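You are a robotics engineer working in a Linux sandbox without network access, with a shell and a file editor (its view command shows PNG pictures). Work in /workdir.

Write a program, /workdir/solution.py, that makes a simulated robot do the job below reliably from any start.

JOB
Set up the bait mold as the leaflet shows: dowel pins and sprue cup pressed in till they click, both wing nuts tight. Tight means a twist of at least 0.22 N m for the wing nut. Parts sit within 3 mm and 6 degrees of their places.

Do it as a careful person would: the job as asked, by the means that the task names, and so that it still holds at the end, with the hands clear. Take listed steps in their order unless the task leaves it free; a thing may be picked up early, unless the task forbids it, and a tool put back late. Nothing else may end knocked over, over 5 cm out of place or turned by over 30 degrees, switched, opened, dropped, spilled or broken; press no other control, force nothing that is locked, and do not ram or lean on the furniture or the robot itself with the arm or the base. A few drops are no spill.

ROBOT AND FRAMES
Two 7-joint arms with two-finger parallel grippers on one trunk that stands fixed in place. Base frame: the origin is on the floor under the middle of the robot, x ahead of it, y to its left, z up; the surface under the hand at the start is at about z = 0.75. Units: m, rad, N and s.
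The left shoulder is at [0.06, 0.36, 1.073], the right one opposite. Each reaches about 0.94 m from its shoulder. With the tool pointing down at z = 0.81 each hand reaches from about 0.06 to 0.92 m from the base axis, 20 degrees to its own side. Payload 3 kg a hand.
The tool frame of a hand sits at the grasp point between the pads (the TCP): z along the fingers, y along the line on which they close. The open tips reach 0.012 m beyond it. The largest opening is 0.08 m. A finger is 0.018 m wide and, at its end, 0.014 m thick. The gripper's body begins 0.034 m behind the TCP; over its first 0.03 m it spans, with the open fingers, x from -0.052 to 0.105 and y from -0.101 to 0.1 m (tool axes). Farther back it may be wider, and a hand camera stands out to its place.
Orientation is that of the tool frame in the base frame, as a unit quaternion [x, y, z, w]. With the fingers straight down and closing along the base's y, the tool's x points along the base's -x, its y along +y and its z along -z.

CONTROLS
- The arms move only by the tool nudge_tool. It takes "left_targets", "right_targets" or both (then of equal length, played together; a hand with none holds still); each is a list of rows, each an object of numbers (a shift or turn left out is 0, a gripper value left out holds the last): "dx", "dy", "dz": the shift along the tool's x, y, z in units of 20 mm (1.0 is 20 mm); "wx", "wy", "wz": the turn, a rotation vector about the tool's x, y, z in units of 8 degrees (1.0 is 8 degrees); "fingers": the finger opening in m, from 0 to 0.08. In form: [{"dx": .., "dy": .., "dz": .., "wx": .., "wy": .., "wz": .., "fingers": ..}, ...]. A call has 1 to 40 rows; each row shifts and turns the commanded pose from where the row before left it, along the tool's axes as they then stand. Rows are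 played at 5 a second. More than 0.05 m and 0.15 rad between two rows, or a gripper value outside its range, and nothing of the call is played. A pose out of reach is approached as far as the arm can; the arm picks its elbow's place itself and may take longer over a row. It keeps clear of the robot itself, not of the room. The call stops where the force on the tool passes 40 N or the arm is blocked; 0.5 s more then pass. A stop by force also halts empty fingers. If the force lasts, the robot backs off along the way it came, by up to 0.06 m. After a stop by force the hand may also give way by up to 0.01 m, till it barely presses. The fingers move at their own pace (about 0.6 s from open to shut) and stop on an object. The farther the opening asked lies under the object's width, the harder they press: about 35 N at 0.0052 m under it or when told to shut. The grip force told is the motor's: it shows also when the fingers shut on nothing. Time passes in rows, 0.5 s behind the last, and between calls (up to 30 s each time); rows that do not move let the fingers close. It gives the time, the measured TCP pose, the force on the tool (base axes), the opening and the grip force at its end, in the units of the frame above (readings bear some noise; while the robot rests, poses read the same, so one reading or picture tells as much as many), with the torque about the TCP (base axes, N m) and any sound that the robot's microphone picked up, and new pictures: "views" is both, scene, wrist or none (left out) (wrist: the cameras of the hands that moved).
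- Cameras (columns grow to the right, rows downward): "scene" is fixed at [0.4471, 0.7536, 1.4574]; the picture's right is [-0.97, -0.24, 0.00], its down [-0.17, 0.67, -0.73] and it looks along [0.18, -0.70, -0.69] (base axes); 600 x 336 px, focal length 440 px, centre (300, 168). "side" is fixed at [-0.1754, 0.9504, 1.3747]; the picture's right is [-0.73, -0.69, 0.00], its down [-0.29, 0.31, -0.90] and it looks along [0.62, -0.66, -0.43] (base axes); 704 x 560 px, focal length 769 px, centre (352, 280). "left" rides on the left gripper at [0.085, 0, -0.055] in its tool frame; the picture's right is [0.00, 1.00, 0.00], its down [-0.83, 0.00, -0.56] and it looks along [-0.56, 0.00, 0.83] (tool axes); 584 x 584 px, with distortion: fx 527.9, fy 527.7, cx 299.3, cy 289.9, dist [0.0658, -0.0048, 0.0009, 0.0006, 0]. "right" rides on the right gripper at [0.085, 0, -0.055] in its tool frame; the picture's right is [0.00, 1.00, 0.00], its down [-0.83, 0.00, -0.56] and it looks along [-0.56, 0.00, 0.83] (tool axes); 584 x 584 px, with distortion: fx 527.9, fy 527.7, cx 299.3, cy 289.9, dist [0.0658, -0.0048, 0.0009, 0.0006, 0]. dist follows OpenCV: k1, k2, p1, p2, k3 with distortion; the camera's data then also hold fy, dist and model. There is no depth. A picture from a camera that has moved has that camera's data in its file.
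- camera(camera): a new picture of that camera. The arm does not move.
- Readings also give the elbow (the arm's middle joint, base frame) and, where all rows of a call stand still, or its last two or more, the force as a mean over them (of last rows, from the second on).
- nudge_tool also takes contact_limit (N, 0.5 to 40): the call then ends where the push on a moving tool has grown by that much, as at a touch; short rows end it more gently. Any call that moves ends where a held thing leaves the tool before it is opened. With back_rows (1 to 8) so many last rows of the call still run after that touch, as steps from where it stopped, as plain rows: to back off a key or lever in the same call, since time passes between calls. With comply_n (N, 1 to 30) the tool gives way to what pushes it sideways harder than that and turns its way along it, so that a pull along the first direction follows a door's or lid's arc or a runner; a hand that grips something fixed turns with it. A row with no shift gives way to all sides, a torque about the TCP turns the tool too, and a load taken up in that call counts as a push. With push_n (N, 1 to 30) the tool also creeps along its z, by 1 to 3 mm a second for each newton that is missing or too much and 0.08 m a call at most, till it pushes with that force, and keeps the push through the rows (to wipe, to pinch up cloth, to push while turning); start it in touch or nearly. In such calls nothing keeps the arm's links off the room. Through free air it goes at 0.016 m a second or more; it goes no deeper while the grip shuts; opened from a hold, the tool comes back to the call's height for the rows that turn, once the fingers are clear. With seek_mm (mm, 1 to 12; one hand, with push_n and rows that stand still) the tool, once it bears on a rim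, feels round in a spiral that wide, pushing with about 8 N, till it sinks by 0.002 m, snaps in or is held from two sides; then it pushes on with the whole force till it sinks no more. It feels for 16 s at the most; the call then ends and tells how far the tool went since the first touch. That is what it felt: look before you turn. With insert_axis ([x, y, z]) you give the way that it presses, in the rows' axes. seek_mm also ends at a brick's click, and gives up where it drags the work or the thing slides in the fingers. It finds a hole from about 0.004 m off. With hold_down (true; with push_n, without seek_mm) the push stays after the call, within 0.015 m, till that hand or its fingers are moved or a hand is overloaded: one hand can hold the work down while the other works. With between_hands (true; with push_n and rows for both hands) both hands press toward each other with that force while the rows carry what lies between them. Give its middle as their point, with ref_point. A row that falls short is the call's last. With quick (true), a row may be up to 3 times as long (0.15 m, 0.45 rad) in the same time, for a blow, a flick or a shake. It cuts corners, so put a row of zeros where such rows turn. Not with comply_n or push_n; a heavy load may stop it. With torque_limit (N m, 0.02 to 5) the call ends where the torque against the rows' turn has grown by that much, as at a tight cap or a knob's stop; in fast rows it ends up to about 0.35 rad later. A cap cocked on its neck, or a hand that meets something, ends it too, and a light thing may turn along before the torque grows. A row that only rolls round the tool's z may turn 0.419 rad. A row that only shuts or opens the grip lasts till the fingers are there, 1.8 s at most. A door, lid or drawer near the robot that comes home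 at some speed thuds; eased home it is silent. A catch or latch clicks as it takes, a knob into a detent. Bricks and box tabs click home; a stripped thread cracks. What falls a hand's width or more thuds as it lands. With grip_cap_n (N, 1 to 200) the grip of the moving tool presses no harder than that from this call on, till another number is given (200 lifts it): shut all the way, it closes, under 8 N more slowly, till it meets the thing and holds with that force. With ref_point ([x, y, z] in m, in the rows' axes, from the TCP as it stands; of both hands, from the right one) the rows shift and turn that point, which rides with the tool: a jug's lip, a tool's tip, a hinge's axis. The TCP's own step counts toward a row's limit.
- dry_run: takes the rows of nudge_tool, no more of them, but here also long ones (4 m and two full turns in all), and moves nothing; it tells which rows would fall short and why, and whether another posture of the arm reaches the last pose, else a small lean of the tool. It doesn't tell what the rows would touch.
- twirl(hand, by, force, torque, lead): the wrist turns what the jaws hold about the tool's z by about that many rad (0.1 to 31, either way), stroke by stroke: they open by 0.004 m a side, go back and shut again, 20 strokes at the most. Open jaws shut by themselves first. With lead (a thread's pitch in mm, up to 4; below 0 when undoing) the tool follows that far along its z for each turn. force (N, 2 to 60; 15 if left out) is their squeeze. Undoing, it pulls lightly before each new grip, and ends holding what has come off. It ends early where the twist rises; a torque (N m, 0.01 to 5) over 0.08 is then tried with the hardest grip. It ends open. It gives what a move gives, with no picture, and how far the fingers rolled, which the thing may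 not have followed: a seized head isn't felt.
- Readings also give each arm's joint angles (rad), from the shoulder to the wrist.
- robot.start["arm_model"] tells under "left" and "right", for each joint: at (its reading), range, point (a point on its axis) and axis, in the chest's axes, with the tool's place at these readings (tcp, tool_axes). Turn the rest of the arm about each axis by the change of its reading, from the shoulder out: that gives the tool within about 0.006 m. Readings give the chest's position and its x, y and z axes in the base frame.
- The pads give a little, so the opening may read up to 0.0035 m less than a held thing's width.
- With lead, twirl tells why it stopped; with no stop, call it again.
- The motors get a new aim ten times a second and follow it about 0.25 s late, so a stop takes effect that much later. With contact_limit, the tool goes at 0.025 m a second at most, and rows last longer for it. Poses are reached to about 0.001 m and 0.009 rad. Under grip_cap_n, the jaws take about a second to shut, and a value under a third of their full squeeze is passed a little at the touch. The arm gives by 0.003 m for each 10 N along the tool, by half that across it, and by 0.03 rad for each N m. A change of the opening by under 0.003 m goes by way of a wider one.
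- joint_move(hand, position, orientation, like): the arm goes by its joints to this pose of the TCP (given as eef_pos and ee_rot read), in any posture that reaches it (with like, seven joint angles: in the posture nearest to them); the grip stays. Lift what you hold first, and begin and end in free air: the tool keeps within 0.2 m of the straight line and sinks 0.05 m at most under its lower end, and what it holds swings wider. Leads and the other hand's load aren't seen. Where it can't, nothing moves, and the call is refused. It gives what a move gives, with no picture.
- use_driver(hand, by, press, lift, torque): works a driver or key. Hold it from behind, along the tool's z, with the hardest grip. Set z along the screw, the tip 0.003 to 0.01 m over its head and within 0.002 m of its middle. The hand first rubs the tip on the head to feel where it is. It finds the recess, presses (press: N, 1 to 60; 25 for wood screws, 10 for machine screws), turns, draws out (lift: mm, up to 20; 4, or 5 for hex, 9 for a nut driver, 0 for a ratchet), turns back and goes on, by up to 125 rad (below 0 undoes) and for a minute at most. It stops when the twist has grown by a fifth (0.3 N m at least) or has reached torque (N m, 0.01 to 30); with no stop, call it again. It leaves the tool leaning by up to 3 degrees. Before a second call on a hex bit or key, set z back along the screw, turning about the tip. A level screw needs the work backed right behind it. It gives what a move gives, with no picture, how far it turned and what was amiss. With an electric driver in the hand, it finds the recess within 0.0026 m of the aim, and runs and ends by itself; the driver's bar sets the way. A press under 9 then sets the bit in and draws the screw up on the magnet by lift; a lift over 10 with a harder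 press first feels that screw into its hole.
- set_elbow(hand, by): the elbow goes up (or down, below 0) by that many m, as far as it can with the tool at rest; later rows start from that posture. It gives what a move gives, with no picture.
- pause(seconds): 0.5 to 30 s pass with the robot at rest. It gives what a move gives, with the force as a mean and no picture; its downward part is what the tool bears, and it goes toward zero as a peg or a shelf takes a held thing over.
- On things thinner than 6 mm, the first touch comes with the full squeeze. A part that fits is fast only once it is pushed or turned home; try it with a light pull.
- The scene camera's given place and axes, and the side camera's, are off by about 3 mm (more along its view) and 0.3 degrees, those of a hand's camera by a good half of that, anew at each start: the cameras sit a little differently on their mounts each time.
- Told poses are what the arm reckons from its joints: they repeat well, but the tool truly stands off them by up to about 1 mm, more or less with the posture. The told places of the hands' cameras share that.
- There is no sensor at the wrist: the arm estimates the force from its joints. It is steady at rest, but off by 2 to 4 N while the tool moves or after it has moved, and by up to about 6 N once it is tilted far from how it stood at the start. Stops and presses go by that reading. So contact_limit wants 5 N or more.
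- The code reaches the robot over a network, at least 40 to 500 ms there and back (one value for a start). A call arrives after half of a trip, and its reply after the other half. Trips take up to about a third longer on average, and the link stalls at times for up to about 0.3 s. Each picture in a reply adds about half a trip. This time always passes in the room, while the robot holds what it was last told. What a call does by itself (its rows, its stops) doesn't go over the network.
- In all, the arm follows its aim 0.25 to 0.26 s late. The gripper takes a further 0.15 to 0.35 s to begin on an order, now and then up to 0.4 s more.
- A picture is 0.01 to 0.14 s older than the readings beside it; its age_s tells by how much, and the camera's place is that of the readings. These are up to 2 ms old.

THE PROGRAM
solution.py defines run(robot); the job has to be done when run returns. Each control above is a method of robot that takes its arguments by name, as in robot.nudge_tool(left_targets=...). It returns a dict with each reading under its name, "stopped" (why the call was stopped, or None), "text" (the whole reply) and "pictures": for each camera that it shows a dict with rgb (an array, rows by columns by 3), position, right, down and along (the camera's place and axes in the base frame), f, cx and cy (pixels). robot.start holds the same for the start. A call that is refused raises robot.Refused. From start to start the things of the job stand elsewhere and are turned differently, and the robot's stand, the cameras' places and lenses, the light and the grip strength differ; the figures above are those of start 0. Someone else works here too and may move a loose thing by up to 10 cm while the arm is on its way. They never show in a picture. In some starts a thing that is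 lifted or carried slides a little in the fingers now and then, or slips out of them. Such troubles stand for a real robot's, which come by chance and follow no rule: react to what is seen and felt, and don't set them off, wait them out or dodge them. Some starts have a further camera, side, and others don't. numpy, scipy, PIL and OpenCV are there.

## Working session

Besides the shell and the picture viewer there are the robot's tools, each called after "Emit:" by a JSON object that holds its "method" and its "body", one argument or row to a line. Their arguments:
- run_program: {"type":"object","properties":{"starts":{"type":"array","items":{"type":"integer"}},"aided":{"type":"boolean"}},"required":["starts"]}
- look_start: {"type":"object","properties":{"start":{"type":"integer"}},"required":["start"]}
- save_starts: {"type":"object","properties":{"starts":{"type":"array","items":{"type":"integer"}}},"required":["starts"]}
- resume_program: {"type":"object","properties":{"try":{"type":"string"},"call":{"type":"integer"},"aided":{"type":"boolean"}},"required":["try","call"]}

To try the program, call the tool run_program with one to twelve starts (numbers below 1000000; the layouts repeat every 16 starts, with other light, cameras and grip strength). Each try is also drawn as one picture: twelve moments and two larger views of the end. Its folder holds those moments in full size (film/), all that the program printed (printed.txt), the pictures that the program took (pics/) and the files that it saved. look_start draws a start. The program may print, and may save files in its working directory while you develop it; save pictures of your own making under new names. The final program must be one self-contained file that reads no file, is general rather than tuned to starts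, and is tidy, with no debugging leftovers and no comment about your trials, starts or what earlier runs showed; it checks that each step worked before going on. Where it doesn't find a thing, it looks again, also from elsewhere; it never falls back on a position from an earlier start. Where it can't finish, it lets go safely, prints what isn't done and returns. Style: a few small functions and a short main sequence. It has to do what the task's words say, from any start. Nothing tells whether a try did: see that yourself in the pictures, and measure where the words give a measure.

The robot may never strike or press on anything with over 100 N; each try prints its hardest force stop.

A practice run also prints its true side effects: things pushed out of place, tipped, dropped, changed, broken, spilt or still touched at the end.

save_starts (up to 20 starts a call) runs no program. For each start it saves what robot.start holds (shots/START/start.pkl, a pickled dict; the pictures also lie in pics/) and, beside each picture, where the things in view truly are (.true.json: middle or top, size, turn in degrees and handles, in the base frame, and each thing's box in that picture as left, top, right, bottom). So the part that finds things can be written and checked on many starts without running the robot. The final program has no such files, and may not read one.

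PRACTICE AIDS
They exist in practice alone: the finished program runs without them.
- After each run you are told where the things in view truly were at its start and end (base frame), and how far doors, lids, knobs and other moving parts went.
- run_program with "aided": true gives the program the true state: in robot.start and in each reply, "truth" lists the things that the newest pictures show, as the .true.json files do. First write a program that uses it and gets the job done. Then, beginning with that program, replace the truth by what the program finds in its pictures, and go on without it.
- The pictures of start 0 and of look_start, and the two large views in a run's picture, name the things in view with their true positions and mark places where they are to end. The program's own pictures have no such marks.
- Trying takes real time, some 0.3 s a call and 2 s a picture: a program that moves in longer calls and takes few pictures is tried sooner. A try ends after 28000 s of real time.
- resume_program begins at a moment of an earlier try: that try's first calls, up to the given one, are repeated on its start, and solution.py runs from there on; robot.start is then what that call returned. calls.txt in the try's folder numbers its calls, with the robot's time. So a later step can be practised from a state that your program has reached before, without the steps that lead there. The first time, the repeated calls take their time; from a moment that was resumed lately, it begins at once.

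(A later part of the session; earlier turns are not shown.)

```bash
cd /workdir; sed -n 150,260p runs/022_start36/log.txt | cut -c1-260; grep -n "40\b\|force" runs/022_start36/calls.txt | head; ls runs/022_start36
```

```text
 636.5 c289      r {'torque_limit': 0.35} z817.3 F [-0.8, -0.4, 0.2] Tz -0.03 gap 0.0146  
 647.0 c293      r {'torque_limit': 0.35} z816.9 F [0.2, -0.9, -3.0] Tz -0.21 gap 0.0146  
 657.5 c297      r {'torque_limit': 0.35} z816.4 F [-0.7, 0.1, -0.9] Tz -0.06 gap 0.0146  
 667.5 c301      r {'torque_limit': 0.35} z816.1 F [0.1, -0.1, -2.5] Tz -0.08 gap 0.0144  
 675.9 c305      r {'torque_limit': 0.35} z817.2 F [-0.2, 0.4, 1.0] Tz -0.17 gap 0.0135  stopped in row 7 (right hand): the torque grew by the amount asked; th
 677.3 c306      r step z817.4 F [-1.4, -1.4, -0.5] Tz 0.33 gap 0.0137  
 678.8 c307      r step z817.5 F [0.1, -1.0, -1.2] Tz 0.38 gap 0.0141  
 680.2 c308      r step z817.5 F [-0.3, -1.6, 2.3] Tz 0.46 gap 0.0141  
 681.7 c309      r step z817.5 F [-0.3, -2.4, 2.3] Tz 0.59 gap 0.0143  
 685.8 c312  measure_mold e63 m503/0.63 [ 687.  -100.8  787.8] t0 y-0 d[-0.7 -0.3  0.1 -0.   0.1 -0.3] vs ld top [-0.9  0.2  1.5] t0 
 685.8 c312  nut_on_stud e64 m195/0.47 [ 678.6 -180.3  801.6] t0 y101 d[ 0.1  0.5 -0.2 -0.2 -0.1 -3.6] vs ng nut [-0.4  0.7  1.1] t0 in mold [ -7.9 -79.5  13.8] t0 y101 
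 685.8 c312  ===== left wing nut
 689.7 c313  second_thoughts wing nut 1v e65 m205/0.54 [ 571.  -377.1  757.5] t98 y-86 d[ 1.  -0.2  0.1  0.3  0.1 -4.8] vs ng nut [ 1.6  1.  -0.9] t98 
 694.2 c314  second_thoughts wing nut 2v e66 m381/0.54 [ 570.7 -377.   757.6] t98 y-87 d[ 0.7  2.4  0.1  0.1  0.1 14.8] vs ng nut [ 1.3  1.1 -0.9] t98 
 694.2 c314  choose wing nut -> None 
 694.2 c314  choose wing nut -> None 
 694.2 c315     dry right right hand would fall short: row 3, 4 (row 3: joint 2, 7 at its end (1 is at the shoulder); short by 0.013 m and 0.628 rad; another posture of the arm reaches t
 694.2 c316     dry right right hand would fall short: row 3, 4 (row 3: joint 2, 7 at its end (1 is at the shoulder); short by 0.012 m and 0.593 rad; another posture of the arm reaches t
 694.2 c317     dry right right hand would fall short: row 3, 4 (row 3: joint 2, 7 at its end (1 is at the shoulder); short by 0.012 m and 0.559 rad; another posture of the arm reaches t
 694.2 c319  choose wing nut -> right gap 38 open 56 pick lean 13 head 5; put lean 51 head -81 goal [ 779.6 -212.   764. ] t35 y-165 
 700.8 c320  refine e67 m224/0.48 [ 570.3 -377.2  757.6] t98 y-86 d[-0.4 -0.2  0.   0.   0.1 -2.9] vs ng nut [ 1.   0.8 -0.8] t98
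 704.3 c322      r {'contact_limit': 6} z768.6 F [-1.0, 0.5, 0.0] Tz 0.12 gap 0.0562  
 706.6 c323      r {'contact_limit': 6} z764.4 F [-0.7, -0.2, -0.4] Tz 0.03 gap 0.0562  stopped in row 8 (right hand): the force on the tool changed by as muc
 712.0 c327  TROUBLE the fingers did not close on the wing nut
 712.0 c327  ===== left wing nut
 714.7 c328  second_thoughts wing nut 1v e68 m145/0.48 [ 577.6 -373.6  757.5] t98 y-119 d[-0.3  1.1  0.2 -0.1 -0.5 -1.1] vs ng nut [ 1.7  0.8 -1. ] t98 
 719.1 c329  second_thoughts wing nut 2v e69 m294/0.47 [ 577.3 -373.4  757.6] t98 y-120 d[-0.5 -1.2  0.3  0.2 -0.5 -1.3] vs ng nut [ 1.4  1.  -0.9] t98 
 719.1 c329  choose wing nut -> None 
 719.1 c329  choose wing nut -> None 
 719.1 c331  choose wing nut -> right gap 38 open 44 pick lean 13 head -31; put lean 51 head -84 goal [ 779.6 -212.   764. ] t35 y180 
 726.1 c332  refine e70 m238/0.54 [ 576.6 -373.8  757.7] t98 y-120 d[-0.7 -0.4  0.1 -0.   0.1 -0.5] vs ng nut [ 0.8  0.6 -0.8] t98
 734.1 c339      r {'contact_limit': 6} z768.1 F [-1.2, -0.4, 0.6] Tz 0.0 gap 0.0441  
 736.4 c340      r {'contact_limit': 6} z764.4 F [-0.7, -0.7, -0.3] Tz 0.01 gap 0.0441  stopped in row 8 (right hand): the force on the tool changed by as muc
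 738.5 c342      r {} z764.5 F [-0.7, -0.1, -1.2] Tz -0.12 gap 0.0  stopped in row 1 (right hand): the force on the tool passed its limit at 40 N (the readings are from after the stop); the commanded pose is now the measured one
 741.3 c344  TROUBLE the fingers did not close on the wing nut
 741.3 c344  ===== left wing nut
 754.5 c347  search 
        wing nut m435/0.64 [ 608.1 -428.6  757.5] t99 y-67 (5s)
 763.4 c348  second_thoughts wing nut 1v e71 m193/0.54 [ 608.1 -428.7  757.7] t99 y-67 d[-0.  -0.1  0.2  0.3 -0.5 -5.6] vs ng nut [ 1.6  0.  -0.9] t98 
 767.9 c349  second_thoughts wing nut 2v e72 m377/0.55 [ 607.7 -428.5  757.8] t100 y-68 d[-0.4  0.   0.4  0.6 -1.5 -6. ] vs ng nut [ 1.3  0.3 -1. ] t98 
 767.9 c349  choose wing nut -> None 
 767.9 c349  choose wing nut -> None 
 767.9 c349  choose wing nut -> None 
 767.9 c351  choose wing nut -> right gap 38 open 44 pick lean 0 head 24; put lean 0 head 114 goal [ 779.6 -212.   767.8] t100 y22 
 801.7 c352  refine e73 m214/0.45 [ 607.4 -428.6  757.8] t100 y-67 d[-0.3 -0.1  0.   0.1  0.1  4.5] vs ng nut [ 1.   0.1 -0.9] t98
 808.8 c358      r {'contact_limit': 6} z769.8 F [-0.8, 0.6, -0.5] Tz -0.08 gap 0.0443  
 811.7 c359      r {'contact_limit': 6} z762.8 F [-0.1, 0.0, -0.1] Tz -0.07 gap 0.0443  stopped in row 11 (right hand): the force on the tool changed by as mu
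 815.5 c362  pick_up gap 37.4 
 823.0 c364      r {'contact_limit': 5} z773.7 F [-0.8, -0.5, -0.6] Tz -0.12 gap 0.0374  stopped in row 14 (right hand): the force on the tool changed by as mu
 830.4 c367  second_thoughts wing nut 1v e74 m123/0.44 [ 784.2 -210.4  767.5] t98 y21 d[-0.5 -1.3  0.2 -0.  -0.2 -0.3] vs ng nut [ 0.7  0.9 -0.9] t98 
 834.9 c368  second_thoughts wing nut 2v e75 m285/0.46 [ 783.8 -210.2  767.6] t98 y22 d[-0.9 -1.2  0.3  0.3 -0.3  0. ] vs ng nut [ 0.4  1.  -0.9] t98 
 834.9 c368  choose wing nut -> None 
 834.9 c368  choose wing nut -> None 
 834.9 c370  choose wing nut -> right gap 38 open 56 pick lean 43 head -70; put lean 28 head 69 goal [ 745.6 -254.   763.1] t28 y150 
 843.4 c371  refine e76 m328/0.63 [ 784.2 -211.   767.7] t98 y21 d[ 0.3 -0.8  0.   0.1 -0.   3.3] vs ng nut [ 0.6  0.2 -0.9] t98
 849.6 c376      r {'contact_limit': 6} z782.4 F [0.2, 0.5, 0.0] Tz 0.05 gap 0.0564  
 852.5 c377      r {'contact_limit': 6} z776.0 F [0.3, -0.4, -0.1] Tz 0.05 gap 0.0564  stopped in row 11 (right hand): the force on the tool changed by as mu
 856.5 c380  pick_up gap 38.0 
 865.6 c382      r {'contact_limit': 5} z780.5 F [-0.1, -0.7, -0.6] Tz 0.02 gap 0.038  stopped in row 14 (right hand): the force on the tool changed by as mu
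 872.5 c385  second_thoughts wing nut 1v e77 m176/0.51 [ 745.5 -256.8  759.4] t0 y153 d[-0.2  0.4  0.2 -0.1 -0.3  3. ] vs ng nut [ 0.4  0.2 -1.1] t0 
 877.0 c386  second_thoughts wing nut 2v e78 m320/0.49 [ 745.3 -256.6  759.6] t0 y153 d[-0.4  0.6  0.4  0.1 -0.2  3.1] vs ng nut [ 0.3  0.4 -0.9] t0 
 877.0 c388  choose wing nut -> right gap 14 open 32 pick lean 0 head 153; put lean 0 head 75 goal [679.6 -20.8 809.3] t0 y75 
 882.3 c389  refine e79 m226/0.56 [ 744.4 -256.7  759.6] t0 y153 d[-0.9 -0.1  0.  -0.1 -0.1 -0.1] vs ng nut [-0.7  0.3 -0.9] t0
 890.8 c397      r {'contact_limit': 6} z778.5 F [-0.2, -0.6, -0.1] Tz 0.01 gap 0.0319  
 893.5 c398      r {'contact_limit': 6} z773.1 F [-1.6, -0.9, 0.0] Tz -0.13 gap 0.0319  stopped in row 10 (right hand): the force on the tool changed by as mu
 897.0 c401  pick_up gap 15.4 
 901.1 c402  measure_mold e80 m487/0.59 [687.5 -99.9 787. ] t1 y-1 d[ 0.5  1.  -0.9 -0.2 -0.7 -0.1] vs ld top [-0.7  1.2  0.6] t0 
 901.1 c402  measure_load e81 m210/0.49 [679.8 -20.3 831.2] t3 y75 d[-0.   0.4  1.5  0.8 -2.5  0. ] vs ng nut [0.4 0.6 0.7] t2 held [-0.3  0.1 11.9] steady m139/0.43 slid m210/0.49 
 907.3 c409  line_up level 820.5 off [-0.1  0.  -0.1  0.1 -0.2  0.2] 
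 909.5 c410      r {'contact_limit': 7} z823.1 F [-1.4, 0.1, 0.5] Tz 0.0 gap 0.0154  stopped in row 7 (right hand): the force on the tool changed by as muc
 915.5 c411      r {'push_n': 9, 'seek_mm': 3, 'insert_axis': [-0.029, -0.042, 0.999]} z820.3 F [0.3, 0.3, -0.3] Tz -0.13 gap 0.0154  stopped in row 10 (right hand): it sank and bears again, or is held fr
 916.3 c412      r {'contact_limit': 7} z820.3 F [-1.0, 0.2, 2.1] Tz -0.14 gap 0.0154  
 921.1 c415  measure_mold e82 m472/0.69 [ 687.5 -100.   786.8] t0 y-0 d[-0.1 -0.1 -0.1 -0.3 -0.2  0.1] vs ld top [-0.6  1.1  0.5] t0 
 921.1 c415  nut_on_stud e83 m184/0.58 [679.6 -20.2 808.8] t0 y74 d[-0.5 -0.3  0.   0.  -0.1 -0.4] vs ng nut [-0.4  0.8  1.3] t0 in mold [-8.5 79.7 22. ] t0 y75 
 926.7 c418      r {'contact_limit': 6} z823.9 F [0.0, -0.2, -0.6] Tz -0.01 gap 0.0503  
 930.4 c420      r {'torque_limit': 0.35} z823.7 F [-4.1, -1.0, 0.0] Tz -0.05 gap 0.0144  
 938.9 c424      r {'torque_limit': 0.35} z823.7 F [-2.9, 0.3, 0.1] Tz -0.16 gap 0.0144  
 948.3 c428      r {'torque_limit': 0.35} z822.6 F [-2.9, -1.0, -0.6] Tz -0.12 gap 0.0144  
 957.0 c432      r {'torque_limit': 0.35} z821.1 F [-4.6, -1.4, 0.0] Tz -0.08 gap 0.0146  
 966.6 c436      r {'torque_limit': 0.35} z820.8 F [-1.3, -0.9, -0.3] Tz -0.03 gap 0.0144  
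 975.9 c440      r {'torque_limit': 0.35} z821.1 F [-3.2, -2.0, 0.4] Tz -0.04 gap 0.0143  
 985.1 c444      r {'torque_limit': 0.35} z820.2 F [-1.7, -0.6, -0.3] Tz -0.03 gap 0.0144  
 994.4 c448      r {'torque_limit': 0.35} z820.2 F [-3.1, -1.2, -0.7] Tz -0.01 gap 0.0143  
1003.7 c452      r {'torque_limit': 0.35} z819.1 F [-3.5, -1.0, -1.0] Tz 0.01 gap 0.0143  
1013.6 c456      r {'torque_limit': 0.35} z817.9 F [-0.6, -0.4, -0.6] Tz 0.05 gap 0.0144  
1023.3 c460      r {'torque_limit': 0.35} z817.7 F [-2.2, -1.0, -1.0] Tz -0.14 gap 0.0144  
1032.5 c464      r {'torque_limit': 0.35} z817.4 F [-3.1, -0.5, -0.7] Tz -0.08 gap 0.0143  
1041.3 c468      r {'torque_limit': 0.35} z817.9 F [-0.4, 0.0, -0.6] Tz -0.12 gap 0.0131  stopped in row 14 (right hand): the torque grew by the amount asked; t
1042.8 c469      r step z818.1 F [-1.2, -0.7, 0.3] Tz 0.25 gap 0.0135  
1044.2 c470      r step z818.2 F [-2.3, -0.5, -0.5] Tz 0.36 gap 0.0137  
1045.7 c471      r step z818.2 F [-2.7, -1.2, 0.3] Tz 0.42 gap 0.0139  
1047.1 c472      r step z818.2 F [0.6, -1.5, -1.0] Tz 0.69 gap 0.0141  
1053.3 c475  measure_mold e84 m467/0.68 [ 687.5 -100.   786.8] t0 y-0 d[ 0.1  0.1 -0.  -0.3 -0.4 -0. ] vs ld top [-0.6  1.1  0.4] t0 
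1053.3 c475  nut_on_stud e85 m179/0.47 [679.9 -20.2 801.1] t0 y29 d[-0.3 -0.3  0.3  0.  -0.1 -0.8] vs ng nut [-0.1  0.8  0.6] t0 in mold [-8.3 79.7 14.3] t0 y29 
1053.3 c475  ===== sprue cup
1057.5 c476  second_thoughts sprue cup 1v e86 m221/0.73 [ 789.1 -364.7  759.5] t1 y-1 d[-1.4 -0.2  0.4 -0.1 -0.5 -1.2] vs ue cup [ 0.9  0.3 -0.5] t0 
1061.9 c477  second_thoughts sprue cup 2v e87 m417/0.70 [ 788.7 -364.3  759.9] t1 y-2 d[ 0.7  0.2  0.7  0.7 -0.4 -2.2] vs ue cup [ 0.6  0.6 -0.1] t0 
1061.9 c479  choose sprue cup -> right gap 22 open 40 pick lean 1 head 58; put lean 0 head 30 goal [ 711.5 -100.2  793.8] t0 y-30 
1066.1 c480  refine e88 m272/0.67 [ 788.4 -364.6  759.9] t1 y-2 d[-0.3 -0.3  0.   0.  -0.  -0.1] vs ue cup [ 0.3  0.2 -0.1] t0
1070.6 c483      r {'contact_limit': 6} z791.3 F [-1.5, -2.0, -0.7] Tz -0.11 gap 0.0401  
1072.2 c484      r {'contact_limit': 6} z786.6 F [-0.7, -0.9, -0.4] Tz -0.08 gap 0.0401  
1074.9 c486  pick_up gap 21.7 
1079.1 c487  measure_mold e89 m248/0.55 [ 687.8 -100.2  786.9] t0 y-0 d[ 0.3 -0.3  0.1  0.3 -0.   0.2] vs ld top [-0.2  0.7  0.5] t0 
1079.1 c487  measure_load e90 m174/0.58 [712.5 -99.3 817.6] t0 y-31 d[ 0.8  0.5  0.6 -0.1 -0.4 -0. ] vs ue cup [0.4 0.8 0.6] t1 held [-0.6  0.  25.9] steady m174/0.58 slid m237/0.72 
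1081.0 c489  line_up level 819.9 off [-0.1  0.2  0.2 -0.1  0.   0.1] 
1083.5 c490      r {'contact_limit': 7} z818.6 F [-0.7, 0.1, -1.7] Tz -0.05 gap 0.0217  
1088.5 c493  measure_mold e91 m309/0.58 [ 687.8 -100.7  787.1] t0 y-0 d[-0.1 -0.5  0.2  0.3  0.   0.2] vs ld top [-0.2  0.2  0.7] t0 
1099.8 c501      r {'contact_limit': 15} z830.9 F [-0.7, -0.5, -0.4] Tz 0.0 gap 0.0 snap stopped in row 17 (right hand): the force on the tool changed by as mu
11:11 40.5 s nudge_tool
40:40 140.6 s nudge_tool
92:92 240.1 s nudge_tool
140:140 337.0 s dry_run
240:240 533.1 s nudge_tool
291:291 640.5 s nudge_tool
340:340 736.4 s nudge_tool
343:343 740.3 s nudge_tool
425:425 940.2 s nudge_tool
440:440 975.9 s nudge_tool
calls.txt
ev.pkl
film
film.png
log.txt
pics
printed.txt
solution.py
```

```bash
cd /workdir; cat dev/p5.py
```

```text
# ---------------------------------------------------------------- choosing a grip

# goal: the part's pose where it is let go; seat: the one it goes into there, if any
Plan = collections.namedtuple("Plan", "arm part grip opening goal seat")
RELEASE = 6  # how far the fingers open to let a part go


def free_grips(part, ground):
    """The grips that fit among a part's neighbours, as (grip, opening, cost)."""
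    reliefs = [(ground.widened(6), 18, 0), (ground.widened(2), 9, 3), (ground, 6, 12)]
    for grip in part.kind.holds:
        pose = part.pose @ grip.pose
        if lean_of(pose) < 52 and abs(pose[2, 1]) < 0.45:
            for relief, room, cost in reliefs:
                if depth_in(relief, hand_points(grip.gap, grip.gap + room), pose) < 0:
                    yield grip, grip.gap + room, grip.cost + cost + 20 * abs(pose[2, 1])
                    break


def choose(bench, part, ground, goals, costs, whim, seat=None):
    """The easiest plan to take a part to one of the goals, or None. With whim, less easy ones have a chance."""
    holds = list(free_grips(part, ground))
    if not holds or not goals:
        return None
    most_lean, ground = (35, ground) if seat else (66, ground.widened(4))
    tools = np.array([grip.pose for grip, _, _ in holds])
    picks, puts = part.pose @ tools, np.array(goals)[None] @ tools[:, None]
    lowest = functools.reduce(np.minimum, (puts[..., 2, :] @ [*corner, 1] for corner in WRIST.corners))
    costs = np.where((lean_of(puts) > most_lean) | (lowest < bench.board[2, 3] + BOARD_LEVEL), np.inf, costs)
    likes = np.array([cost for _, _, cost in holds]) + whim * np.random.rand(len(holds))
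    totals = np.array([(likes + arm.strain(picks) + arm.strain(raised(picks, 60)) + 3 * (arm is not bench.working))[:, None]
                       + arm.strain(puts) + arm.strain(raised(puts, 60)) + costs for arm in bench.arms])
    refusals = 0
    for index in np.argsort(totals, None)[:min(np.isfinite(totals).sum(), 40000)]:
        side, hold, goal = np.unravel_index(index, totals.shape)
        arm, (grip, opening, _), pick, put = bench.arms[side], holds[hold], picks[hold], puts[hold, goal]
        if np.isfinite(totals[side, hold, goal]) and depth_in(ground, hand_points(grip.gap, grip.gap + RELEASE), put) < 0:
            bench.use(arm)
            if not arm.could_go(raised(pick, 60), pick):
                totals[side, hold] = np.inf
            elif arm.could_go(raised(pick, 60), raised(put, 60), put):
                return Plan(arm, part, grip, opening, goals[goal], seat)
            refusals += 1
            if refusals > 60:
                break
    return None


def plan_to_seat(bench, part, ground, seat, whim):
    goals = [bench.mold @ raised(shift(*seat.spot), seat.loose) @ spin for spin in seat.kind.spins]
    return choose(bench, part, ground, goals, 0, whim, seat)


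def free_spots(bench, part, count=4):
    """Bare places on the work board, far from other things and from the seats, and near the mold."""
    ground = bench.ground(part).plus((seat.kind.shape, bench.mold @ shift(*seat.spot)) for seat in SEATS)
    level = bench.board[2, 3] + BOARD_LEVEL
    room = cv2.distanceTransform((abs(ground.heights - level) < 1).astype(np.uint8), cv2.DIST_L2, 5) * ground.CELL
    spots = ground.spots()
    merit = np.minimum(room, 45) - norm(spots - place(bench.mold)[:2], axis=2) / 15 - 1000 * (room < 22)
    merit[norm(spots - place(part.pose)[:2], axis=2) < 30] -= 20
    for _ in range(count):
        spot = spots[np.unravel_index(merit.argmax(), merit.shape)]
        merit[norm(spots - spot, axis=2) < 70] = -2000
        yield np.r_[spot, level]


def lean_from_seated(kind, pose):
    return min(tilt((pose @ inv(spin))[:3, 2]) for spin in kind.spins[::24])


def resting_goals(bench, part, turns, step):
    """The poses at which a part, turned in one of these ways, has room on a free spot."""
    skin, ground = part.kind.skin, bench.ground(part).widened(6)
    turns = headings(step, 360, *(raised(turned, -moved(turned, skin)[:, 2].min()) for turned in turns))
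    goals = (shift(*spot) @ turned for spot in free_spots(bench, part) for turned in turns)
    return [goal for goal in goals if depth_in(ground, skin, goal) < 1]


def least_lean(bench, part, ground):
    """How nearly upright a part could hang under a hand that points straight down."""
    return min((lean_from_seated(part.kind, FINGERS_DOWN @ inv(grip.pose)) for grip, _, _ in free_grips(part, ground)
                if min(arm.strain(part.pose @ grip.pose) for arm in bench.arms) < 14), default=180)


def plan_to_set_down(bench, part, ground, whim):
    """A plan to stand a part on a free spot or else to lay it there so that it can be stood up next."""
    kind = part.kind
    most = np.clip(lean_from_seated(kind, part.pose) - 55, 1, kind.topples)
    turns = [turned for turned in (turn(x=x) for x in np.arange(0, 360, 2.5)) if lean_from_seated(kind, turned) <= most]
    goals = resting_goals(bench, part, turns, 15)
    plan = choose(bench, part, ground, goals, [1.5 * lean_from_seated(kind, goal) for goal in goals], whim)
    if plan or most == 1:
        return plan
    goals = resting_goals(bench, part, [shift(*-place(part.pose)) @ part.pose, *(turn(x=x) for x in (98, -98, 125))], 30)
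    return choose(bench, part, ground, goals, [least_lean(bench, Part(kind, goal), ground) for goal in goals], whim)


def in_the_way(bench, plan):
    """A loose part that the hand or the carried part would touch, or None."""
    part, grip = plan.part, plan.grip
    points = np.vstack([moved(part.pose @ grip.pose, hand_points(grip.gap, plan.opening)), moved(plan.goal, part.kind.skin),
                        moved(plan.goal @ grip.pose, hand_points(grip.gap, grip.gap + RELEASE))])
    for other in bench.loose:
        relief = Relief(bench.board, -100).plus([(other.kind.shape, other.pose)]).widened(2)
        if other is not part and depth_in(relief, points, np.eye(4)) > 0:
            return other
    return None


def plan_for(bench, part, seat, whim):
    """A plan that takes a part to its seat or at least to a better place, if need be through other loose parts."""
    grounds = bench.ground(part), bench.ground(*bench.loose)
    plans = itertools.chain((plan_to_seat(bench, part, ground, seat, whim) for ground in grounds if seat),
                            (plan_to_set_down(bench, part, ground, whim) for ground in grounds))
    for plan in filter(None, plans):
        return plan
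    raise Trouble(f"there is no way to take hold of the {part.kind.name}")
```

```bash
cd /workdir; cat dev/p6.py
```

```text
# ---------------------------------------------------------------- finding a part and picking it up

def alike(first, second):
    return norm(place(first) - place(second)) < 5 and abs(first[:3, 2] @ second[:3, 2]) > 0.97


def convincing(kind, match):
    """Tells whether a match is to be believed; the outline of the rods' bright shafts is faint."""
    return match.merit > 25 and match.share > (0.3 if kind.colour is None else 0.24)


def inspect(bench, part):
    """Looks closely at a part from one side after another till two views agree; gives it anew, or None."""
    spot, kind, ground = place(part.pose), part.kind, bench.ground(part)
    arm, views, pose, sure = bench.nearest_arm(spot), [], part.pose, False
    for heading in (0, -80, 60, -150):
        for view in bench.tour(arm, [arm.viewpoint(spot, 120 + 30 * kind.step, arm.side * heading, -10)]):
            views.append(bench.unexplained(view, but=part))
            match = second_thoughts(kind, examine(kind, spot[:2], views, ground, 6), pose, views, ground)
            sure, pose = convincing(kind, match) and alike(match.pose, pose), match.pose
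        if len(views) > 1 and (sure or not convincing(kind, match)):
            break
    bench.forget(part)
    if sure:
        bench.loose.append(Part(kind, pose))
    return bench.loose[-1] if sure else None


def searches(bench):
    """Views in which to search for a missing part: round where it was lost, then all over the table."""
    if bench.lost is not None:
        spot, bench.lost = np.r_[bench.lost[:2], bench.board[2, 3] + TABLE_LEVEL], None
        arm = bench.nearest_arm(spot)
        yield bench.tour(arm, [arm.viewpoint(spot, 340, arm.side * heading, -15) for heading in (0, -80, 50)])
    for sweep in range(3):
        views = [view for arm in sorted(bench.arms, key=lambda arm: arm is not bench.working)
                 for view in bench.survey(arm, sweep)]
        bench.loose = []
        yield views


def find(bench, kind, near):
    """A loose part of a kind, freshly seen; of several, the nearest to a point."""
    def candidates():
        return sorted((part for part in bench.loose if part.kind is kind), key=lambda part: norm(place(part.pose) - near))

    if bench.lost is None and candidates():
        part = candidates()[0]
        if seen := inspect(bench, part):
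            return seen
        bench.lost = place(part.pose)
    for views in searches(bench):
        for bare_mold in (False, True):
            bench.take_stock(views, bare_mold)
            for part in candidates():
                if seen := inspect(bench, part):
                    return seen
                bench.decoys.append(part)
    bench.decoys = []
    raise Trouble(f"no {kind.name} is to be found")


def approach(bench, plan):
    """Brings the open hand over a part and makes sure that it is still there; gives it as it is seen now."""
    arm, part, above = plan.arm, plan.part, raised(plan.part.pose @ plan.grip.pose, 45)
    views = [bench.unexplained(bench.look(arm, above, opening=plan.opening), but=part)]
    match = best(refine(part.kind, stepped(part.pose, [0, 0, 0, 0, 0, heading]), views, (2, 2, 0.1, 0.2, 0.2, 3), unseen=0)
                 for heading in (0, -4, 4))
    if convincing(part.kind, match) and alike(match.pose, part.pose):
        bench.forget(part)
        bench.loose.append(Part(part.kind, match.pose))
    elif (seen := inspect(bench, part)) and alike(seen.pose, part.pose):
        bench.loose[-1] = part
        bench.travel(arm, above)
    else:
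        bench.lost = None if seen else place(part.pose)
        raise Trouble(f"the {part.kind.name} is not where it was")
    return bench.loose[-1]


def lower_around(bench, arm, part, target):
    """Lowers the open fingers round a part. Where the tips have to be very low, they feel for the ground."""
    level, room = target[2, 3], -depth_in(bench.ground(part), fingers(arm.gap, arm.gap).corners, target)
    arm.settle(raised(target, 30))
    if arm.sink(level + 4, step=3) < 2:
        arm.sink(level - (room + 2.5 if room < 4.5 else 0), step=1)
    if arm.pose[2, 3] > level + 2.5:
        arm.go(raised(target, 45))
        raise Trouble(f"the fingers met something above the {part.kind.name}")
    if arm.reply["stopped"]:
        arm.go(raised(arm.aim, 0.7))


def pick_up(bench, plan):
    arm, grip, part = plan.arm, plan.grip, approach(bench, plan)
    target = part.pose @ grip.pose
    lower_around(bench, arm, part, target)
    miss = place(inv(arm.pose) @ target) * [1, 0, 1]
    arm.grip(0)
    if abs(arm.gap - grip.gap) > 1.5 + grip.gap / 20:
        if arm.gap < 3:
            bench.forget(part)
            bench.lost = place(part.pose)
            if not arm.reply["stopped"]:
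                bench.decoys.append(part)
        arm.grip(plan.opening)
        arm.go(raised(target, 45))
        raise Trouble(f"the fingers did not close on the {part.kind.name}")
    bench.forget(part)
    arm.load, arm.origin = Part(part.kind, shift(*miss) @ inv(grip.pose)), part.pose
    arm.go(raised(target, 30), step=10)


def let_go(arm):
    """Opens the fingers a little and rises; gives the part as it was left."""
    part, arm.load = Part(arm.load.kind, arm.pose @ arm.load.pose), None
    arm.grip(arm.gap + RELEASE)
    arm.go(raised(arm.aim, 45), step=15)
    return part


def set_down(bench, arm, goal):
    target = goal @ inv(arm.load.pose)
    bench.travel(arm, raised(target, 12))
    arm.sink(target[2, 3] - 4, force=5, step=1)
    bench.loose.append(let_go(arm))


# ---------------------------------------------------------------- putting a part in

def measure_load(bench, arm, view):
    """Takes from a view how the part sits in the fingers, where it may have slid or turned."""
    kind, held = arm.load
    views = [view.without(sum(view.trace(*thing) for thing in [(MOLD, bench.mold)] + bench.parts()))]
    steady = fit(kind.shape, arm.pose @ held, views, (0.5, 0.2, 0.7, 0.3, 0.7, 1.5), (8, 5, 4, 3, 2.5), arm.pose, 0.02, 0)
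    slid = best(fit(kind.shape, arm.pose @ turn(y=angle) @ held, views, (1.5, 0.3, 4, 1, 4, 3), (24, 8, 5, 4, 3, 2.5),
                    arm.pose, 0.02, 0) for angle in (0, -10, 10, -20, 20))
    match = clearly_better(steady, slid) if slid.share > steady.share else steady
    if match.merit > 10:
        arm.load = Part(kind, inv(arm.pose) @ match.pose)


def look_at_mold(bench, arm, tool):
    """A view from a pose given in the mold's frame, with the mold measured afresh unless the held top hides it."""
    for _ in range(2):
        view = bench.look(arm, bench.mold @ tool)
        if (arm.load and arm.load.kind is MOLD_TOP) or bench.measure_mold(arm, view):
            return view
        bench.find_mold(arm)
    raise Trouble("the mold cannot be made out")


def line_up(bench, arm, goal, height):
    """Holds the part at a height over its goal (in the mold's frame); gives the tool's level at that goal."""
    measure_load(bench, arm, look_at_mold(bench, arm, raised(goal @ inv(arm.load.pose), height + 12)))
    target = bench.mold @ goal @ inv(arm.load.pose)
    arm.settle(raised(target, height))
    return target[2, 3]


def put_in(bench, arm, seat, goal):
    for _ in range(3):
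        level = line_up(bench, arm, goal, seat.entry + 4)
        allowed = min(seat.entry / 2, 3)
        if arm.sink(level - 1.5, force=7) > allowed + 1.5:
            arm.feel_way_in()
            arm.sink(level - 1.5, force=7)
        if arm.pose[2, 3] < level + allowed:
            let_go(arm)
            bench.seated[seat] = goal
            return
        arm.go(raised(arm.aim, level + seat.entry + 14 - arm.pose[2, 3]), step=10)
    raise Trouble(f"the {seat.name} does not go in")


def stands_in(seat, pose):
    """Tells whether a part at a pose in the mold's frame is in a seat, if perhaps not yet home."""
    off = place(pose) - seat.spot
    askew = min(norm(rotation_vector(pose @ inv(spin))) for spin in seat.kind.spins)
    return norm(off[:2]) < 1.8 and off[2] < seat.loose + 2.5 and askew < 10


def bring(bench, seat, whim):
    """Finds a part for a seat and puts it in; if need be, it first stands the part up or clears its way."""
    for _ in range(6):
        part = find(bench, seat.kind, moved(bench.mold, seat.spot))
        if stands_in(seat, inv(bench.mold) @ part.pose):
            bench.forget(part)
            bench.seated[seat] = inv(bench.mold) @ part.pose
            return
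        plan = plan_for(bench, part, seat, whim)
        if other := in_the_way(bench, plan):
            if not (other := inspect(bench, other)):
                continue
            plan = plan_to_set_down(bench, other, bench.ground(other), whim) or plan
        goal = inv(bench.mold) @ plan.goal
        if plan.seat and seat.kind is MOLD_TOP:
            check_rods(bench, plan.arm, raised(goal @ plan.grip.pose, 70))
        pick_up(bench, plan)
        if plan.seat:
            put_in(bench, plan.arm, seat, goal)
            return
        set_down(bench, plan.arm, plan.goal)
    raise Trouble(f"the {seat.name} does not come to lie handily")


# ---------------------------------------------------------------- making a part fast and checking it

def upright_tool(bench, spot):
    """The arm and the pose, in the mold's frame, that most easily have the fingers straight down at a spot."""
    tools = shift(*spot) @ np.array(headings(15, 360, FINGERS_DOWN))
    options = [(arm.strain(raised(bench.mold @ tool, 50)) + 3 * (arm is not bench.working)
                + norm(rotation_vector(inv(arm.aim) @ bench.mold @ tool)) / 90, arm, tool)
               for arm in bench.arms for tool in tools]
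    return min(options, key=lambda option: option[0])[1:]


def press(bench, seat, clicked):
    """Pushes a part home with the shut fingers."""
    arm, tool = upright_tool(bench, np.add(seat.spot, (0, 0, seat.kind.shape.corners[:, 2].max() + 12)))
    look_at_mold(bench, arm, raised(tool, 30))
    arm.grip(0)
    target, clicks = bench.mold @ tool, arm.clicks
    arm.settle(raised(target, seat.loose + 6))
    for force in (15, 25):
        proud = arm.sink(target[2, 3] - 8, force, step=1) - 8
        clicked = clicked or arm.clicks > clicks
        if proud < 1.5 and clicked:
            break
    arm.go(raised(target, 30), step=10)
    if abs(proud) > 2:
        bench.unseat(seat)
        raise Trouble(f"the {seat.name} is not home")
    bench.seated[seat] = shift(*(seat.spot - place(bench.seated[seat]))) @ bench.seated[seat]


def nut_on_stud(bench, arm, seat, tool):
    """The pose of the nut on a stud, in the mold's frame."""
    view = look_at_mold(bench, arm, raised(tool, 55))
    views = [view.without(view.trace(TOP, bench.mold))]
    starts = [bench.mold @ raised(shift(*seat.spot), rise) @ turned for rise in (0, 4, 8) for turned in headings(15, 180)]
    match = best(fit(NUT, start, views, (0.4, 0.4, 2, 0.3, 0.3, 10), (5, 4, 3, 2.5), sway=0.1) for start in starts)
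    if not convincing(WING_NUT, match):
        bench.unseat(seat)
        raise Trouble(f"the {seat.name} is not on its stud")
    bench.seated[seat] = inv(bench.mold) @ match.pose
    return bench.seated[seat]


LEAD, TIGHT = 1.25, 0.6  # the studs' thread, in mm a turn; the twist that is aimed at, in N m


def twist(arm, slack_torque):
    """Turns a gripped nut clockwise as far as the wrist likes to go; tells whether it became tight."""
    by = arm.roll(arm.aim) + 90
    if arm.go(arm.aim @ shift(z=LEAD * by / 360) @ turn(z=by), swing=12, torque_limit=0.35):
        return False
    for _ in range(8):
        arm.go(arm.aim @ turn(z=6), rest=3)
        if arm.reading("torque")[2] - slack_torque > TIGHT:
            return True
    return False


def run_down(arm, lowest):
    """Screws the nut between the open fingers down in half turns; tells whether it became tight."""
    level, slack_torques = arm.pose[2, 3], []
    for _ in range(20):
        slack_torques.append(arm.reading("torque")[2])
        start = arm.roll(arm.aim)
        arm.grip(0)
        tight = arm.gap > 11 and twist(arm, np.mean(slack_torques))
        arm.grip(50)
        if tight:
            return True
        level = max(level - LEAD * (start - arm.roll(arm.aim)) / 360, lowest)
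        arm.take_place()
        arm.go(raised(arm.aim, level - arm.aim[2, 3]) @ turn(z=-180 * (arm.roll(arm.aim) < -60)), swing=22)
    return False


def tighten(bench, seat):
    """Takes a nut on its stud by the hub, with the wings across the fingers, and screws it tight."""
    arm, tool = upright_tool(bench, seat.spot)
    nut = nut_on_stud(bench, arm, seat, tool)
    hub = bench.mold @ shift(*seat.spot[:2], nut[2, 3] + 14.5) @ levelled(shift(*-place(nut)) @ nut) @ FINGERS_DOWN
    hub = hub @ turn(z=arm.roll(hub) - (arm.roll(hub) + 70) % 180 + 70)
    bench.travel(arm, raised(hub, 25), opening=50)
    arm.settle(raised(hub, 22))
    arm.sink(hub[2, 3], step=3)
    tight = run_down(arm, moved(bench.mold, seat.spot)[2] + 14.5)
    arm.take_place()
    arm.go(raised(arm.aim, 30))
    if nut_on_stud(bench, arm, seat, tool)[2, 3] > seat.spot[2] + 2.5 or not tight:
        raise Trouble(f"the {seat.name} is not down and tight")


def out_of_groove(kind, home, view):
    """Tells whether a rod's handle fails to show its colour where it belongs, or the rod shows beside its groove."""
    colours = view.rgb[(view.cover(ROD_HANDLE, home, 0) & view.clear) > 0]
    match = fit(kind.shape, home, [view], (1, 1, 0.15, 0.1, 0.2, 0.7), (12, 5, 4, 3, 2.5), sway=0.02, unseen=0)
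    return (tint(colours, kind.colour) > 0.08).mean() < 0.35 or (match.share > 0.4 and norm(place(match.pose - home)) > 2.5)


def check_rods(bench, arm, tool):
    """Looks from a pose in the mold's frame whether the rods that were put in lie in their grooves."""
    view = look_at_mold(bench, arm, tool)
    for seat in [seat for seat in bench.seated if seat.kind in (BLUE_ROD, RED_ROD)]:
        home = bench.mold @ shift(*seat.spot)
        if view.shows(moved(home, ROD_HANDLE.corners)).mean() > 0.8 and out_of_groove(seat.kind, home, view):
            bench.unseat(seat)
            raise Trouble(f"the {seat.name} does not lie in its groove")


def check_top(bench, arm, seat):
    """Looks from two sides whether the top lies flat on the mold."""
    views = bench.tour(arm, [arm.viewpoint(place(bench.mold), 240, -arm.side * heading, -10) for heading in (0, 90)])
    match = fit(TOP, bench.mold, views, (1, 1, 3, 1, 1, 1), (12, 6, 4, 3, 2.5), sway=0.2)
    if not convincing(MOLD_TOP, match) or abs(moved(inv(bench.mold) @ match.pose, TOP.corners) - TOP.corners).max() > 2.5:
        bench.unseat(seat)
        raise Trouble("the top does not lie flat on the mold")


def install(bench, seat, whim):
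    clicks = sum(arm.clicks for arm in bench.arms)
    if seat not in bench.seated:
        bring(bench, seat, whim)
    arm = bench.working
    if seat.kind is WING_NUT:
        tighten(bench, seat)
    elif seat.kind in (DOWEL_PIN, SPRUE_CUP):
        press(bench, seat, sum(arm.clicks for arm in bench.arms) > clicks)
    elif seat.kind is MOLD_TOP:
        check_top(bench, arm, seat)
    else:
        check_rods(bench, arm, inv(bench.mold) @ raised(arm.aim, 25))
    bench.done.add(seat)


# ---------------------------------------------------------------- the job

def empty_hands(bench):
    """Puts back what a hand still holds, and notes where a hand has lost its part."""
    for arm in bench.arms:
        if arm.load:
            load, arm.load = arm.load, None
            arm.grip(0)
            if arm.gap > 3:
                arm.load = load
                set_down(bench, arm, arm.origin)
            else:
                bench.lost = place(arm.pose)
                arm.grip(14)


def set_up(bench):
    """Installs the parts in the leaflet's order, trying each several times."""
    setbacks = collections.Counter()
    while seat := next((seat for seat in SEATS if seat not in bench.done), None):
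        try:
            empty_hands(bench)
            install(bench, seat, whim=2 * setbacks[seat])
        except Trouble as trouble:
            print(f"{seat.name}: {trouble}")
            setbacks[seat] += 1
            if setbacks[seat] == 8:
                raise Trouble(f"gave up on the {seat.name}") from trouble


def park(bench):
    empty_hands(bench)
    bench.use(None)


def run(robot):
    cv2.setNumThreads(1)
    bench = Bench(robot)
    for steps in ((Bench.explore, set_up), (park,)):
        try:
            for step in steps:
                step(bench)
        except (Trouble, robot.Refused) as trouble:
            print(f"Stopped: {trouble}")
    left_to_do = [seat.name for seat in SEATS if seat not in bench.done]
    print("Not done: " + ", ".join(left_to_do) if left_to_do else "The mold is set up.")
```

```bash
cd /workdir; cat dev/p3.py; cat dev/dbg.py; cat build.sh
```

```text
# ---------------------------------------------------------------- arms

FINGERS_DOWN = turn(y=180)
LENS = shift(85, 0, -55) @ turn(y=-34.2) @ turn(z=90)  # a hand's camera in its tool frame
ROW_UNITS = dict(dx=20, dy=20, dz=20, wx=8, wy=8, wz=8)


def raised(pose, height):
    return shift(z=height) @ pose


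def heading_of(pose):
    """How far a tool is turned about the vertical from FINGERS_DOWN."""
    return np.degrees(np.arctan2(-pose[..., 1, 0] - pose[..., 0, 1], pose[..., 1, 1] - pose[..., 0, 0]))


def lean_of(pose):
    return tilt(-pose[..., :3, 2])


def rows_along(poses):
    """The rows of nudge_tool that lead from each pose to the next."""
    rows = []
    for first, second in zip(poses, poses[1:]):
        change = inv(first) @ second
        values = [*place(change), *rotation_vector(change)]
        rows.append({key: float(value / unit) for (key, unit), value in zip(ROW_UNITS.items(), values)})
    return rows


class Arm:
    """One arm: its readings, its reach and its moves."""

    def __init__(self, robot, name):
        self.robot, self.name, self.reply = robot, name, robot.start
        self.side = 1 if name == "left" else -1
        chest_axes = np.transpose(robot.start["chest axes"])
        self.shoulder = 1000 * (robot.start["chest position"] + chest_axes @ robot.start["arm_model"][name]["point"][1])
        self.home = shift(300, 500 * self.side, 1100) @ FINGERS_DOWN
        self.mount = np.eye(4)  # how the camera truly sits, against its told place
        self.sag = 0  # how much higher this arm is than it reckons, taking the first arm as true
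        self.biases = []  # of the pose readings, against the camera's told places
        self.load = None  # the held part, with its pose in the tool frame
        self.origin = None  # where that part was picked up
        self.clicks = 0
        self.view()
        self.aim = self.pose

    def reading(self, key):
        return np.array(self.reply[f"{self.name}_{key}"])

    def read_pose(self):
        pose = shift(*1000 * self.reading("eef_pos"))
        pose[:3, :3] = Rotation.from_quat(self.reading("ee_rot")).as_matrix()
        return pose

    @property
    def pose(self):
        return raised(stepped(self.read_pose(), np.mean(self.biases, 0)), self.sag)

    @property
    def gap(self):
        return 1000 * float(self.reading("finger_gap"))

    def view(self):
        """What the camera showed at the end of the last move, apart from the fingers."""
        view = View(self.reply["pictures"][self.name], self)
        self.biases.append(step_between(self.read_pose(), view.told @ inv(LENS)))
        return view.without(view.cover(fingers(self.gap, self.gap), self.pose, 6))

    def bearing(self, point):
        return np.degrees(np.arctan2(point[..., 1] - self.shoulder[1], point[..., 0] - self.shoulder[0]))

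    def easy_heading(self, point):
        """The heading at which the last joint stands in the middle of its range."""
        return self.bearing(point) - 45 * self.side

    def roll(self, pose):
        return (heading_of(pose) - self.easy_heading(place(pose)) + 180) % 360 - 180

    def stretch(self, pose):
        """The distance from the shoulder to the wrist."""
        along = pose[..., :3, 2]
        flange = place(pose) - 207 * along - self.shoulder
        across = flange - (flange * along).sum(-1, keepdims=True) * along
        return norm(flange - 88 * across / norm(across, axis=-1, keepdims=True), axis=-1)

    def strain(self, pose):
        """How awkward a pose is; infinite where it is out of reach."""
        stretch, roll = self.stretch(pose), abs(self.roll(pose))
        strain = lean_of(pose) / 5 + (roll / 110) ** 4 + np.maximum(stretch - 620, 0) / 25 + np.maximum(stretch - 690, 0) / 3
        return np.where((stretch < 714) & (roll < 150), strain, np.inf)

    def viewpoint(self, target, distance, heading=0, pitch=0):
        """A pose from which the camera faces the target, leaning outward as far as the reach asks."""
        for lean in range(0, 45, 5):
            bearing = self.bearing(target)
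            lens = turn(z=bearing) @ turn(y=-lean) @ turn(z=heading - bearing) @ turn(y=180 - pitch) @ LENS
            pose = shift(*(target - place(lens))) @ lens @ shift(z=-distance) @ inv(LENS)
            if self.stretch(pose) < 695 and self.strain(pose) < np.inf:
                return pose
        return None

    def coordinates(self, pose):
        """A pose's place, its lean as a rotation vector (x, y) and its heading within the last joint's range."""
        axis = np.array([pose[1, 2], -pose[0, 2]])
        lean = axis / max(norm(axis), 1e-9) * lean_of(pose)
        return np.r_[place(pose), lean, self.easy_heading(place(pose)) + self.roll(pose)]

    def path(self, stops, step=40, swing=8):
        """Poses a row apart through the given ones."""
        poses = [stops[0]]
        for first, second in zip(stops, stops[1:]):
            a, b = self.coordinates(first), self.coordinates(second)
            distance, lean, roll = (norm(each) for each in np.split(b - a, [3, 5]))
            count = int(max(distance / step, np.hypot(lean, roll + 0.3 * lean) / swing)) + 1
            poses += [shift(*at[:3]) @ turn(*at[3:5]) @ turn(z=at[5]) @ FINGERS_DOWN
                      for at in np.linspace(a, b, count + 1)[1:]]
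        return poses

    def could_go(self, *stops):
        rows = rows_along(self.path([self.aim, *stops], 200, 50))
        try:
            return "fall short" not in self.robot.dry_run(**{f"{self.name}_targets": rows})["text"]
        except self.robot.Refused:
            return False

    def play(self, rows, **options):
        """Plays rows; tells whether they ran to their end."""
        for begin in range(0, len(rows), 40):
            given = {key: value for key, value in options.items() if key != "views" or begin + 40 >= len(rows)}
            self.reply = self.robot.nudge_tool(**{f"{self.name}_targets": rows[begin:begin + 40]}, **given)
            self.clicks += any(sound in self.reply.get("heard", "") for sound in ("snap", "click"))
            if self.reply["stopped"]:
                self.aim = self.pose
                break
        if self.load and (self.gap < 3 or "left the tool" in str(self.reply["stopped"])):
            raise Trouble(f"the {self.load.kind.name} slipped out of the fingers")
        return not self.reply["stopped"]

    def go(self, *stops, opening=None, step=40, swing=8, rest=0, **options):
        rows = rows_along(self.path([self.aim, *stops], step, swing)) + [{}] * rest
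        if opening is not None:
            rows[0]["fingers"] = opening / 1000
        self.aim = stops[-1]
        return self.play(rows, **options)

    def take_place(self):
        """Counts further moves from the place where the tool truly is."""
        self.aim = shift(*(place(self.pose) - place(self.aim))) @ self.aim

    def grip(self, opening):
        self.play([{"fingers": opening / 1000}])

    def settle(self, pose):
        """Goes to a pose close by and takes out what the arm falls short of it."""
        self.go(stepped(self.aim, step_between(self.pose, pose)), step=15)
        for _ in range(6):
            error = step_between(self.pose, pose)
            if norm(error[:2]) < 0.35 and abs(error[2]) < 0.8 and norm(error[3:]) < 0.3:
                break
            self.go(stepped(self.aim, 0.6 * error))

    def sink(self, level, force=6, step=1.5):
        """Goes straight down to a level, unless it meets something; tells how far above it that was."""
        self.go(raised(self.aim, level - self.pose[2, 3]), step=step, contact_limit=force)
        return self.pose[2, 3] - level

    def feel_way_in(self, force=9):
        """Slides the held part round on a hole's rim till it sinks in."""
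        down = -self.pose[2, :3]
        self.play([{}] * 10, push_n=force, seek_mm=3, insert_axis=down.round(3).tolist())
        self.aim = raised(self.pose, -0.4 * force)




# ======== dev wrapper
import pickle, time, traceback, sys
np.set_printoptions(suppress=True, linewidth=200, precision=1)
LOG = open('log.txt', 'w'); EV = []; G = dict(pic=0, call=0, truth={}, robot=None)
def say(*a): print('%6.1f c%-4d' % (G.get('clock', 0), G['call']), *a, file=LOG, flush=True)
def yaw_(p): return np.degrees(np.arctan2(p[1, 0], p[0, 0]))
def P(p): return '%s t%.0f y%.0f' % (place(p), tilt(p[:3, 2]), yaw_(p))
def M(m): return 'm%.0f/%.2f' % (m.merit, m.share)
class Spy:
    def __init__(s, r): s.r = r; s.start = r.start; s.Refused = r.Refused
    def __getattr__(s, n):
        def f(**k):
            r = getattr(s.r, n)(**k); G['call'] += 1; G['clock'] = r.get('clock', G.get('clock', 0))
            if r.get('pictures'): G['pic'] += 1; G['truth'] = r.get('truth', [])
            for p in r.get('pictures', {}).values(): p['n'] = G['pic']
            h = 'left' if 'left_targets' in k else 'right'; o = {a: b for a, b in k.items() if 'targets' not in a and a != 'views'}
            if n == 'nudge_tool' and abs(k[h + '_targets'][0].get('wz', 0) - .75) < .02 and k[h + '_targets'][-1] == {} and len(k[h + '_targets']) == 4: o = 'step'
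            if n == 'dry_run':
                if 'fall short' in r['text']: say('   dry', h, r['text'][:160].replace('\n', ' '))
            elif r.get('stopped') or r.get('heard') or o:
                say('   ', h[0], o, 'z%.1f' % (1000 * r[h + '_eef_pos'][2]), 'F', r[h + '_force'], 'Tz', r[h + '_torque'][2], 'gap', r[h + '_finger_gap'], r.get('heard', ''), str(r.get('stopped') or '')[:70 if o else 200])
            return r
        return f
def wrap(owner, name, show):
    f = owner[name] if isinstance(owner, dict) else getattr(owner, name)
    def g(*a, **k):
        t = time.process_time(); r = f(*a, **k); s = show(r, *a, **k); t = time.process_time() - t
        if s is not None: say(name, s, '(%.0fs)' % t if t > 3 else '')
        return r
    owner.__setitem__(name, g) if isinstance(owner, dict) else setattr(owner, name, g)
NAMES = {id(globals()[n]): n for n in 'MOLD TOP PIN CUP NUT THICK_ROD THIN_ROD LEAFLET BOARD'.split()}
_vi = View.__init__
def vi(s, picture, arm=None): _vi(s, picture, arm); s.n = picture.get('n', 0)
View.__init__ = vi
def vs_truth(shape, pose):
    c = moved(pose, (shape.corners.min(0) + shape.corners.max(0)) / 2); T = [t for t in G['truth'] if 'centre' in t and 'board' not in t['name']]
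    if not T: return ''
    t = min(T, key=lambda t: norm(np.array(t['centre']) * 1000 - c)); return 'vs %s %s t%.0f' % (t['name'][-6:], c - np.array(t['centre']) * 1000, t['tilt'])
_fit = fit
def fit(shape, start, views, *a, **k):
    m = _fit(shape, start, views, *a, **k); G.setdefault('fits', []).append((m, shape, views, start)); G['fits'] = G['fits'][-60:]
    if len(a) and len(a[0]) == 6 and tuple(a[0][:3]) in ((1, 1, 0.15), (1, 1, 3)): say('check', keep('check', m))
    return m
def keep(tag, m=None, pose=None):
    for mm, shape, views, start in G['fits'][::-1]:
        if (m is None and pose is None) or mm is m or (pose is not None and abs(mm.pose - pose).max() < 1e-6):
            EV.append(dict(tag=tag, shape=NAMES[id(shape)], pose=mm.pose, start=start, merit=mm.merit, share=mm.share, views=[(v.n, v.arm.name, v.arm.mount, np.packbits(v.clear), v.arm.sag) for v in views]))
            return 'e%d %s %s d%s %s' % (len(EV) - 1, M(mm), P(mm.pose), step_between(start, mm.pose), vs_truth(shape, mm.pose))
    return 'no fit ' + M(best(f[0] for f in G['fits'][-5:]))
g = globals()
wrap(g, 'search', lambda r, w, v, gr: ''.join('\n        %s %s %s' % (k.name, M(m), P(m.pose)) for k, m in r) if v else None)
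wrap(g, 'second_thoughts', lambda r, k, m, e, v, gr: k.name + ' %dv ' % len(v) + keep('st', r) if G.get('explored') else None)
wrap(g, 'mold_in', lambda r, *a: keep('mold_in', r))
wrap(g, 'nut_on_stud', lambda r, b, *a: keep('nut', pose=b.mold @ r) + ' in mold ' + P(r))
wrap(g, 'measure_load', lambda r, b, arm, v: keep('load', pose=arm.pose @ arm.load.pose) + ' held %s steady %s slid %s' % (place(arm.load.pose), M(G['fits'][-6][0]), M(best(f[0] for f in G['fits'][-5:]))))
wrap(Bench, 'measure_mold', lambda r, *a: keep('mold'))
wrap(Bench, 'calibrate', lambda r, b, arm: arm.name + ' ' + keep('cal') + ' mount %s' % step_between(np.eye(4), arm.mount))
wrap(Bench, 'explore', lambda r, b: G.update(explored=1) or 'board %s leaflet %s' % (P(b.board), P(b.leaflet[0][1])))
wrap(g, 'choose', lambda r, b, part, *a, **k: '%s -> ' % part.kind.name + ('None' if r is None else '%s gap %.0f open %.0f pick lean %.0f head %.0f; put lean %.0f head %.0f goal %s' % (r.arm.name, r.grip.gap, r.opening, lean_of(part.pose @ r.grip.pose), heading_of(part.pose @ r.grip.pose), lean_of(r.goal @ r.grip.pose), heading_of(r.goal @ r.grip.pose), P(r.goal))))
_best = best
def best(ms):
    ms = list(ms); m = _best(ms)
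    if sys._getframe(1).f_code.co_name == 'approach': say('refine', keep('refine', m))
    return m
wrap(g, 'in_the_way', lambda r, *a: r and r.kind.name + ' ' + P(r.pose))
wrap(g, 'pick_up', lambda r, b, plan: 'gap %.1f' % plan.arm.gap)
wrap(g, 'line_up', lambda r, b, arm, goal, h: 'level %.1f off %s' % (r - np.mean(arm.biases, 0)[2] - arm.sag, step_between(arm.pose @ arm.load.pose, raised(b.mold @ goal, h))))
_install = install
def install(bench, seat, whim):
    say('=====', seat.name)
    try: _install(bench, seat, whim)
    except Trouble as e: say('TROUBLE', e); raise
_run = run
def run(robot):
    try: _run(Spy(robot))
    except Exception: print(traceback.format_exc()[-1500:])
    print('clock', G.get('clock'), 'calls', G['call'], 'pics', G['pic'], 'MB', __import__('resource').getrusage(0).ru_maxrss // 1024); pickle.dump(EV, open('ev.pkl', 'wb'))
cd /workdir; cat dev/p1.py dev/p1b.py dev/p2.py dev/p2b.py dev/p3.py dev/p4.py dev/p5.py dev/p6.py > final.py
if [ "$1" = final ]; then cp final.py solution.py; else cat final.py dev/dbg.py $1 > solution.py; fi
python3 -m pyflakes final.py 2>/dev/null; python3 -c "
import time; t=time.time(); exec(open('final.py').read()); print('loads in %.1fs'%(time.time()-t))"; wc -l final.py
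```

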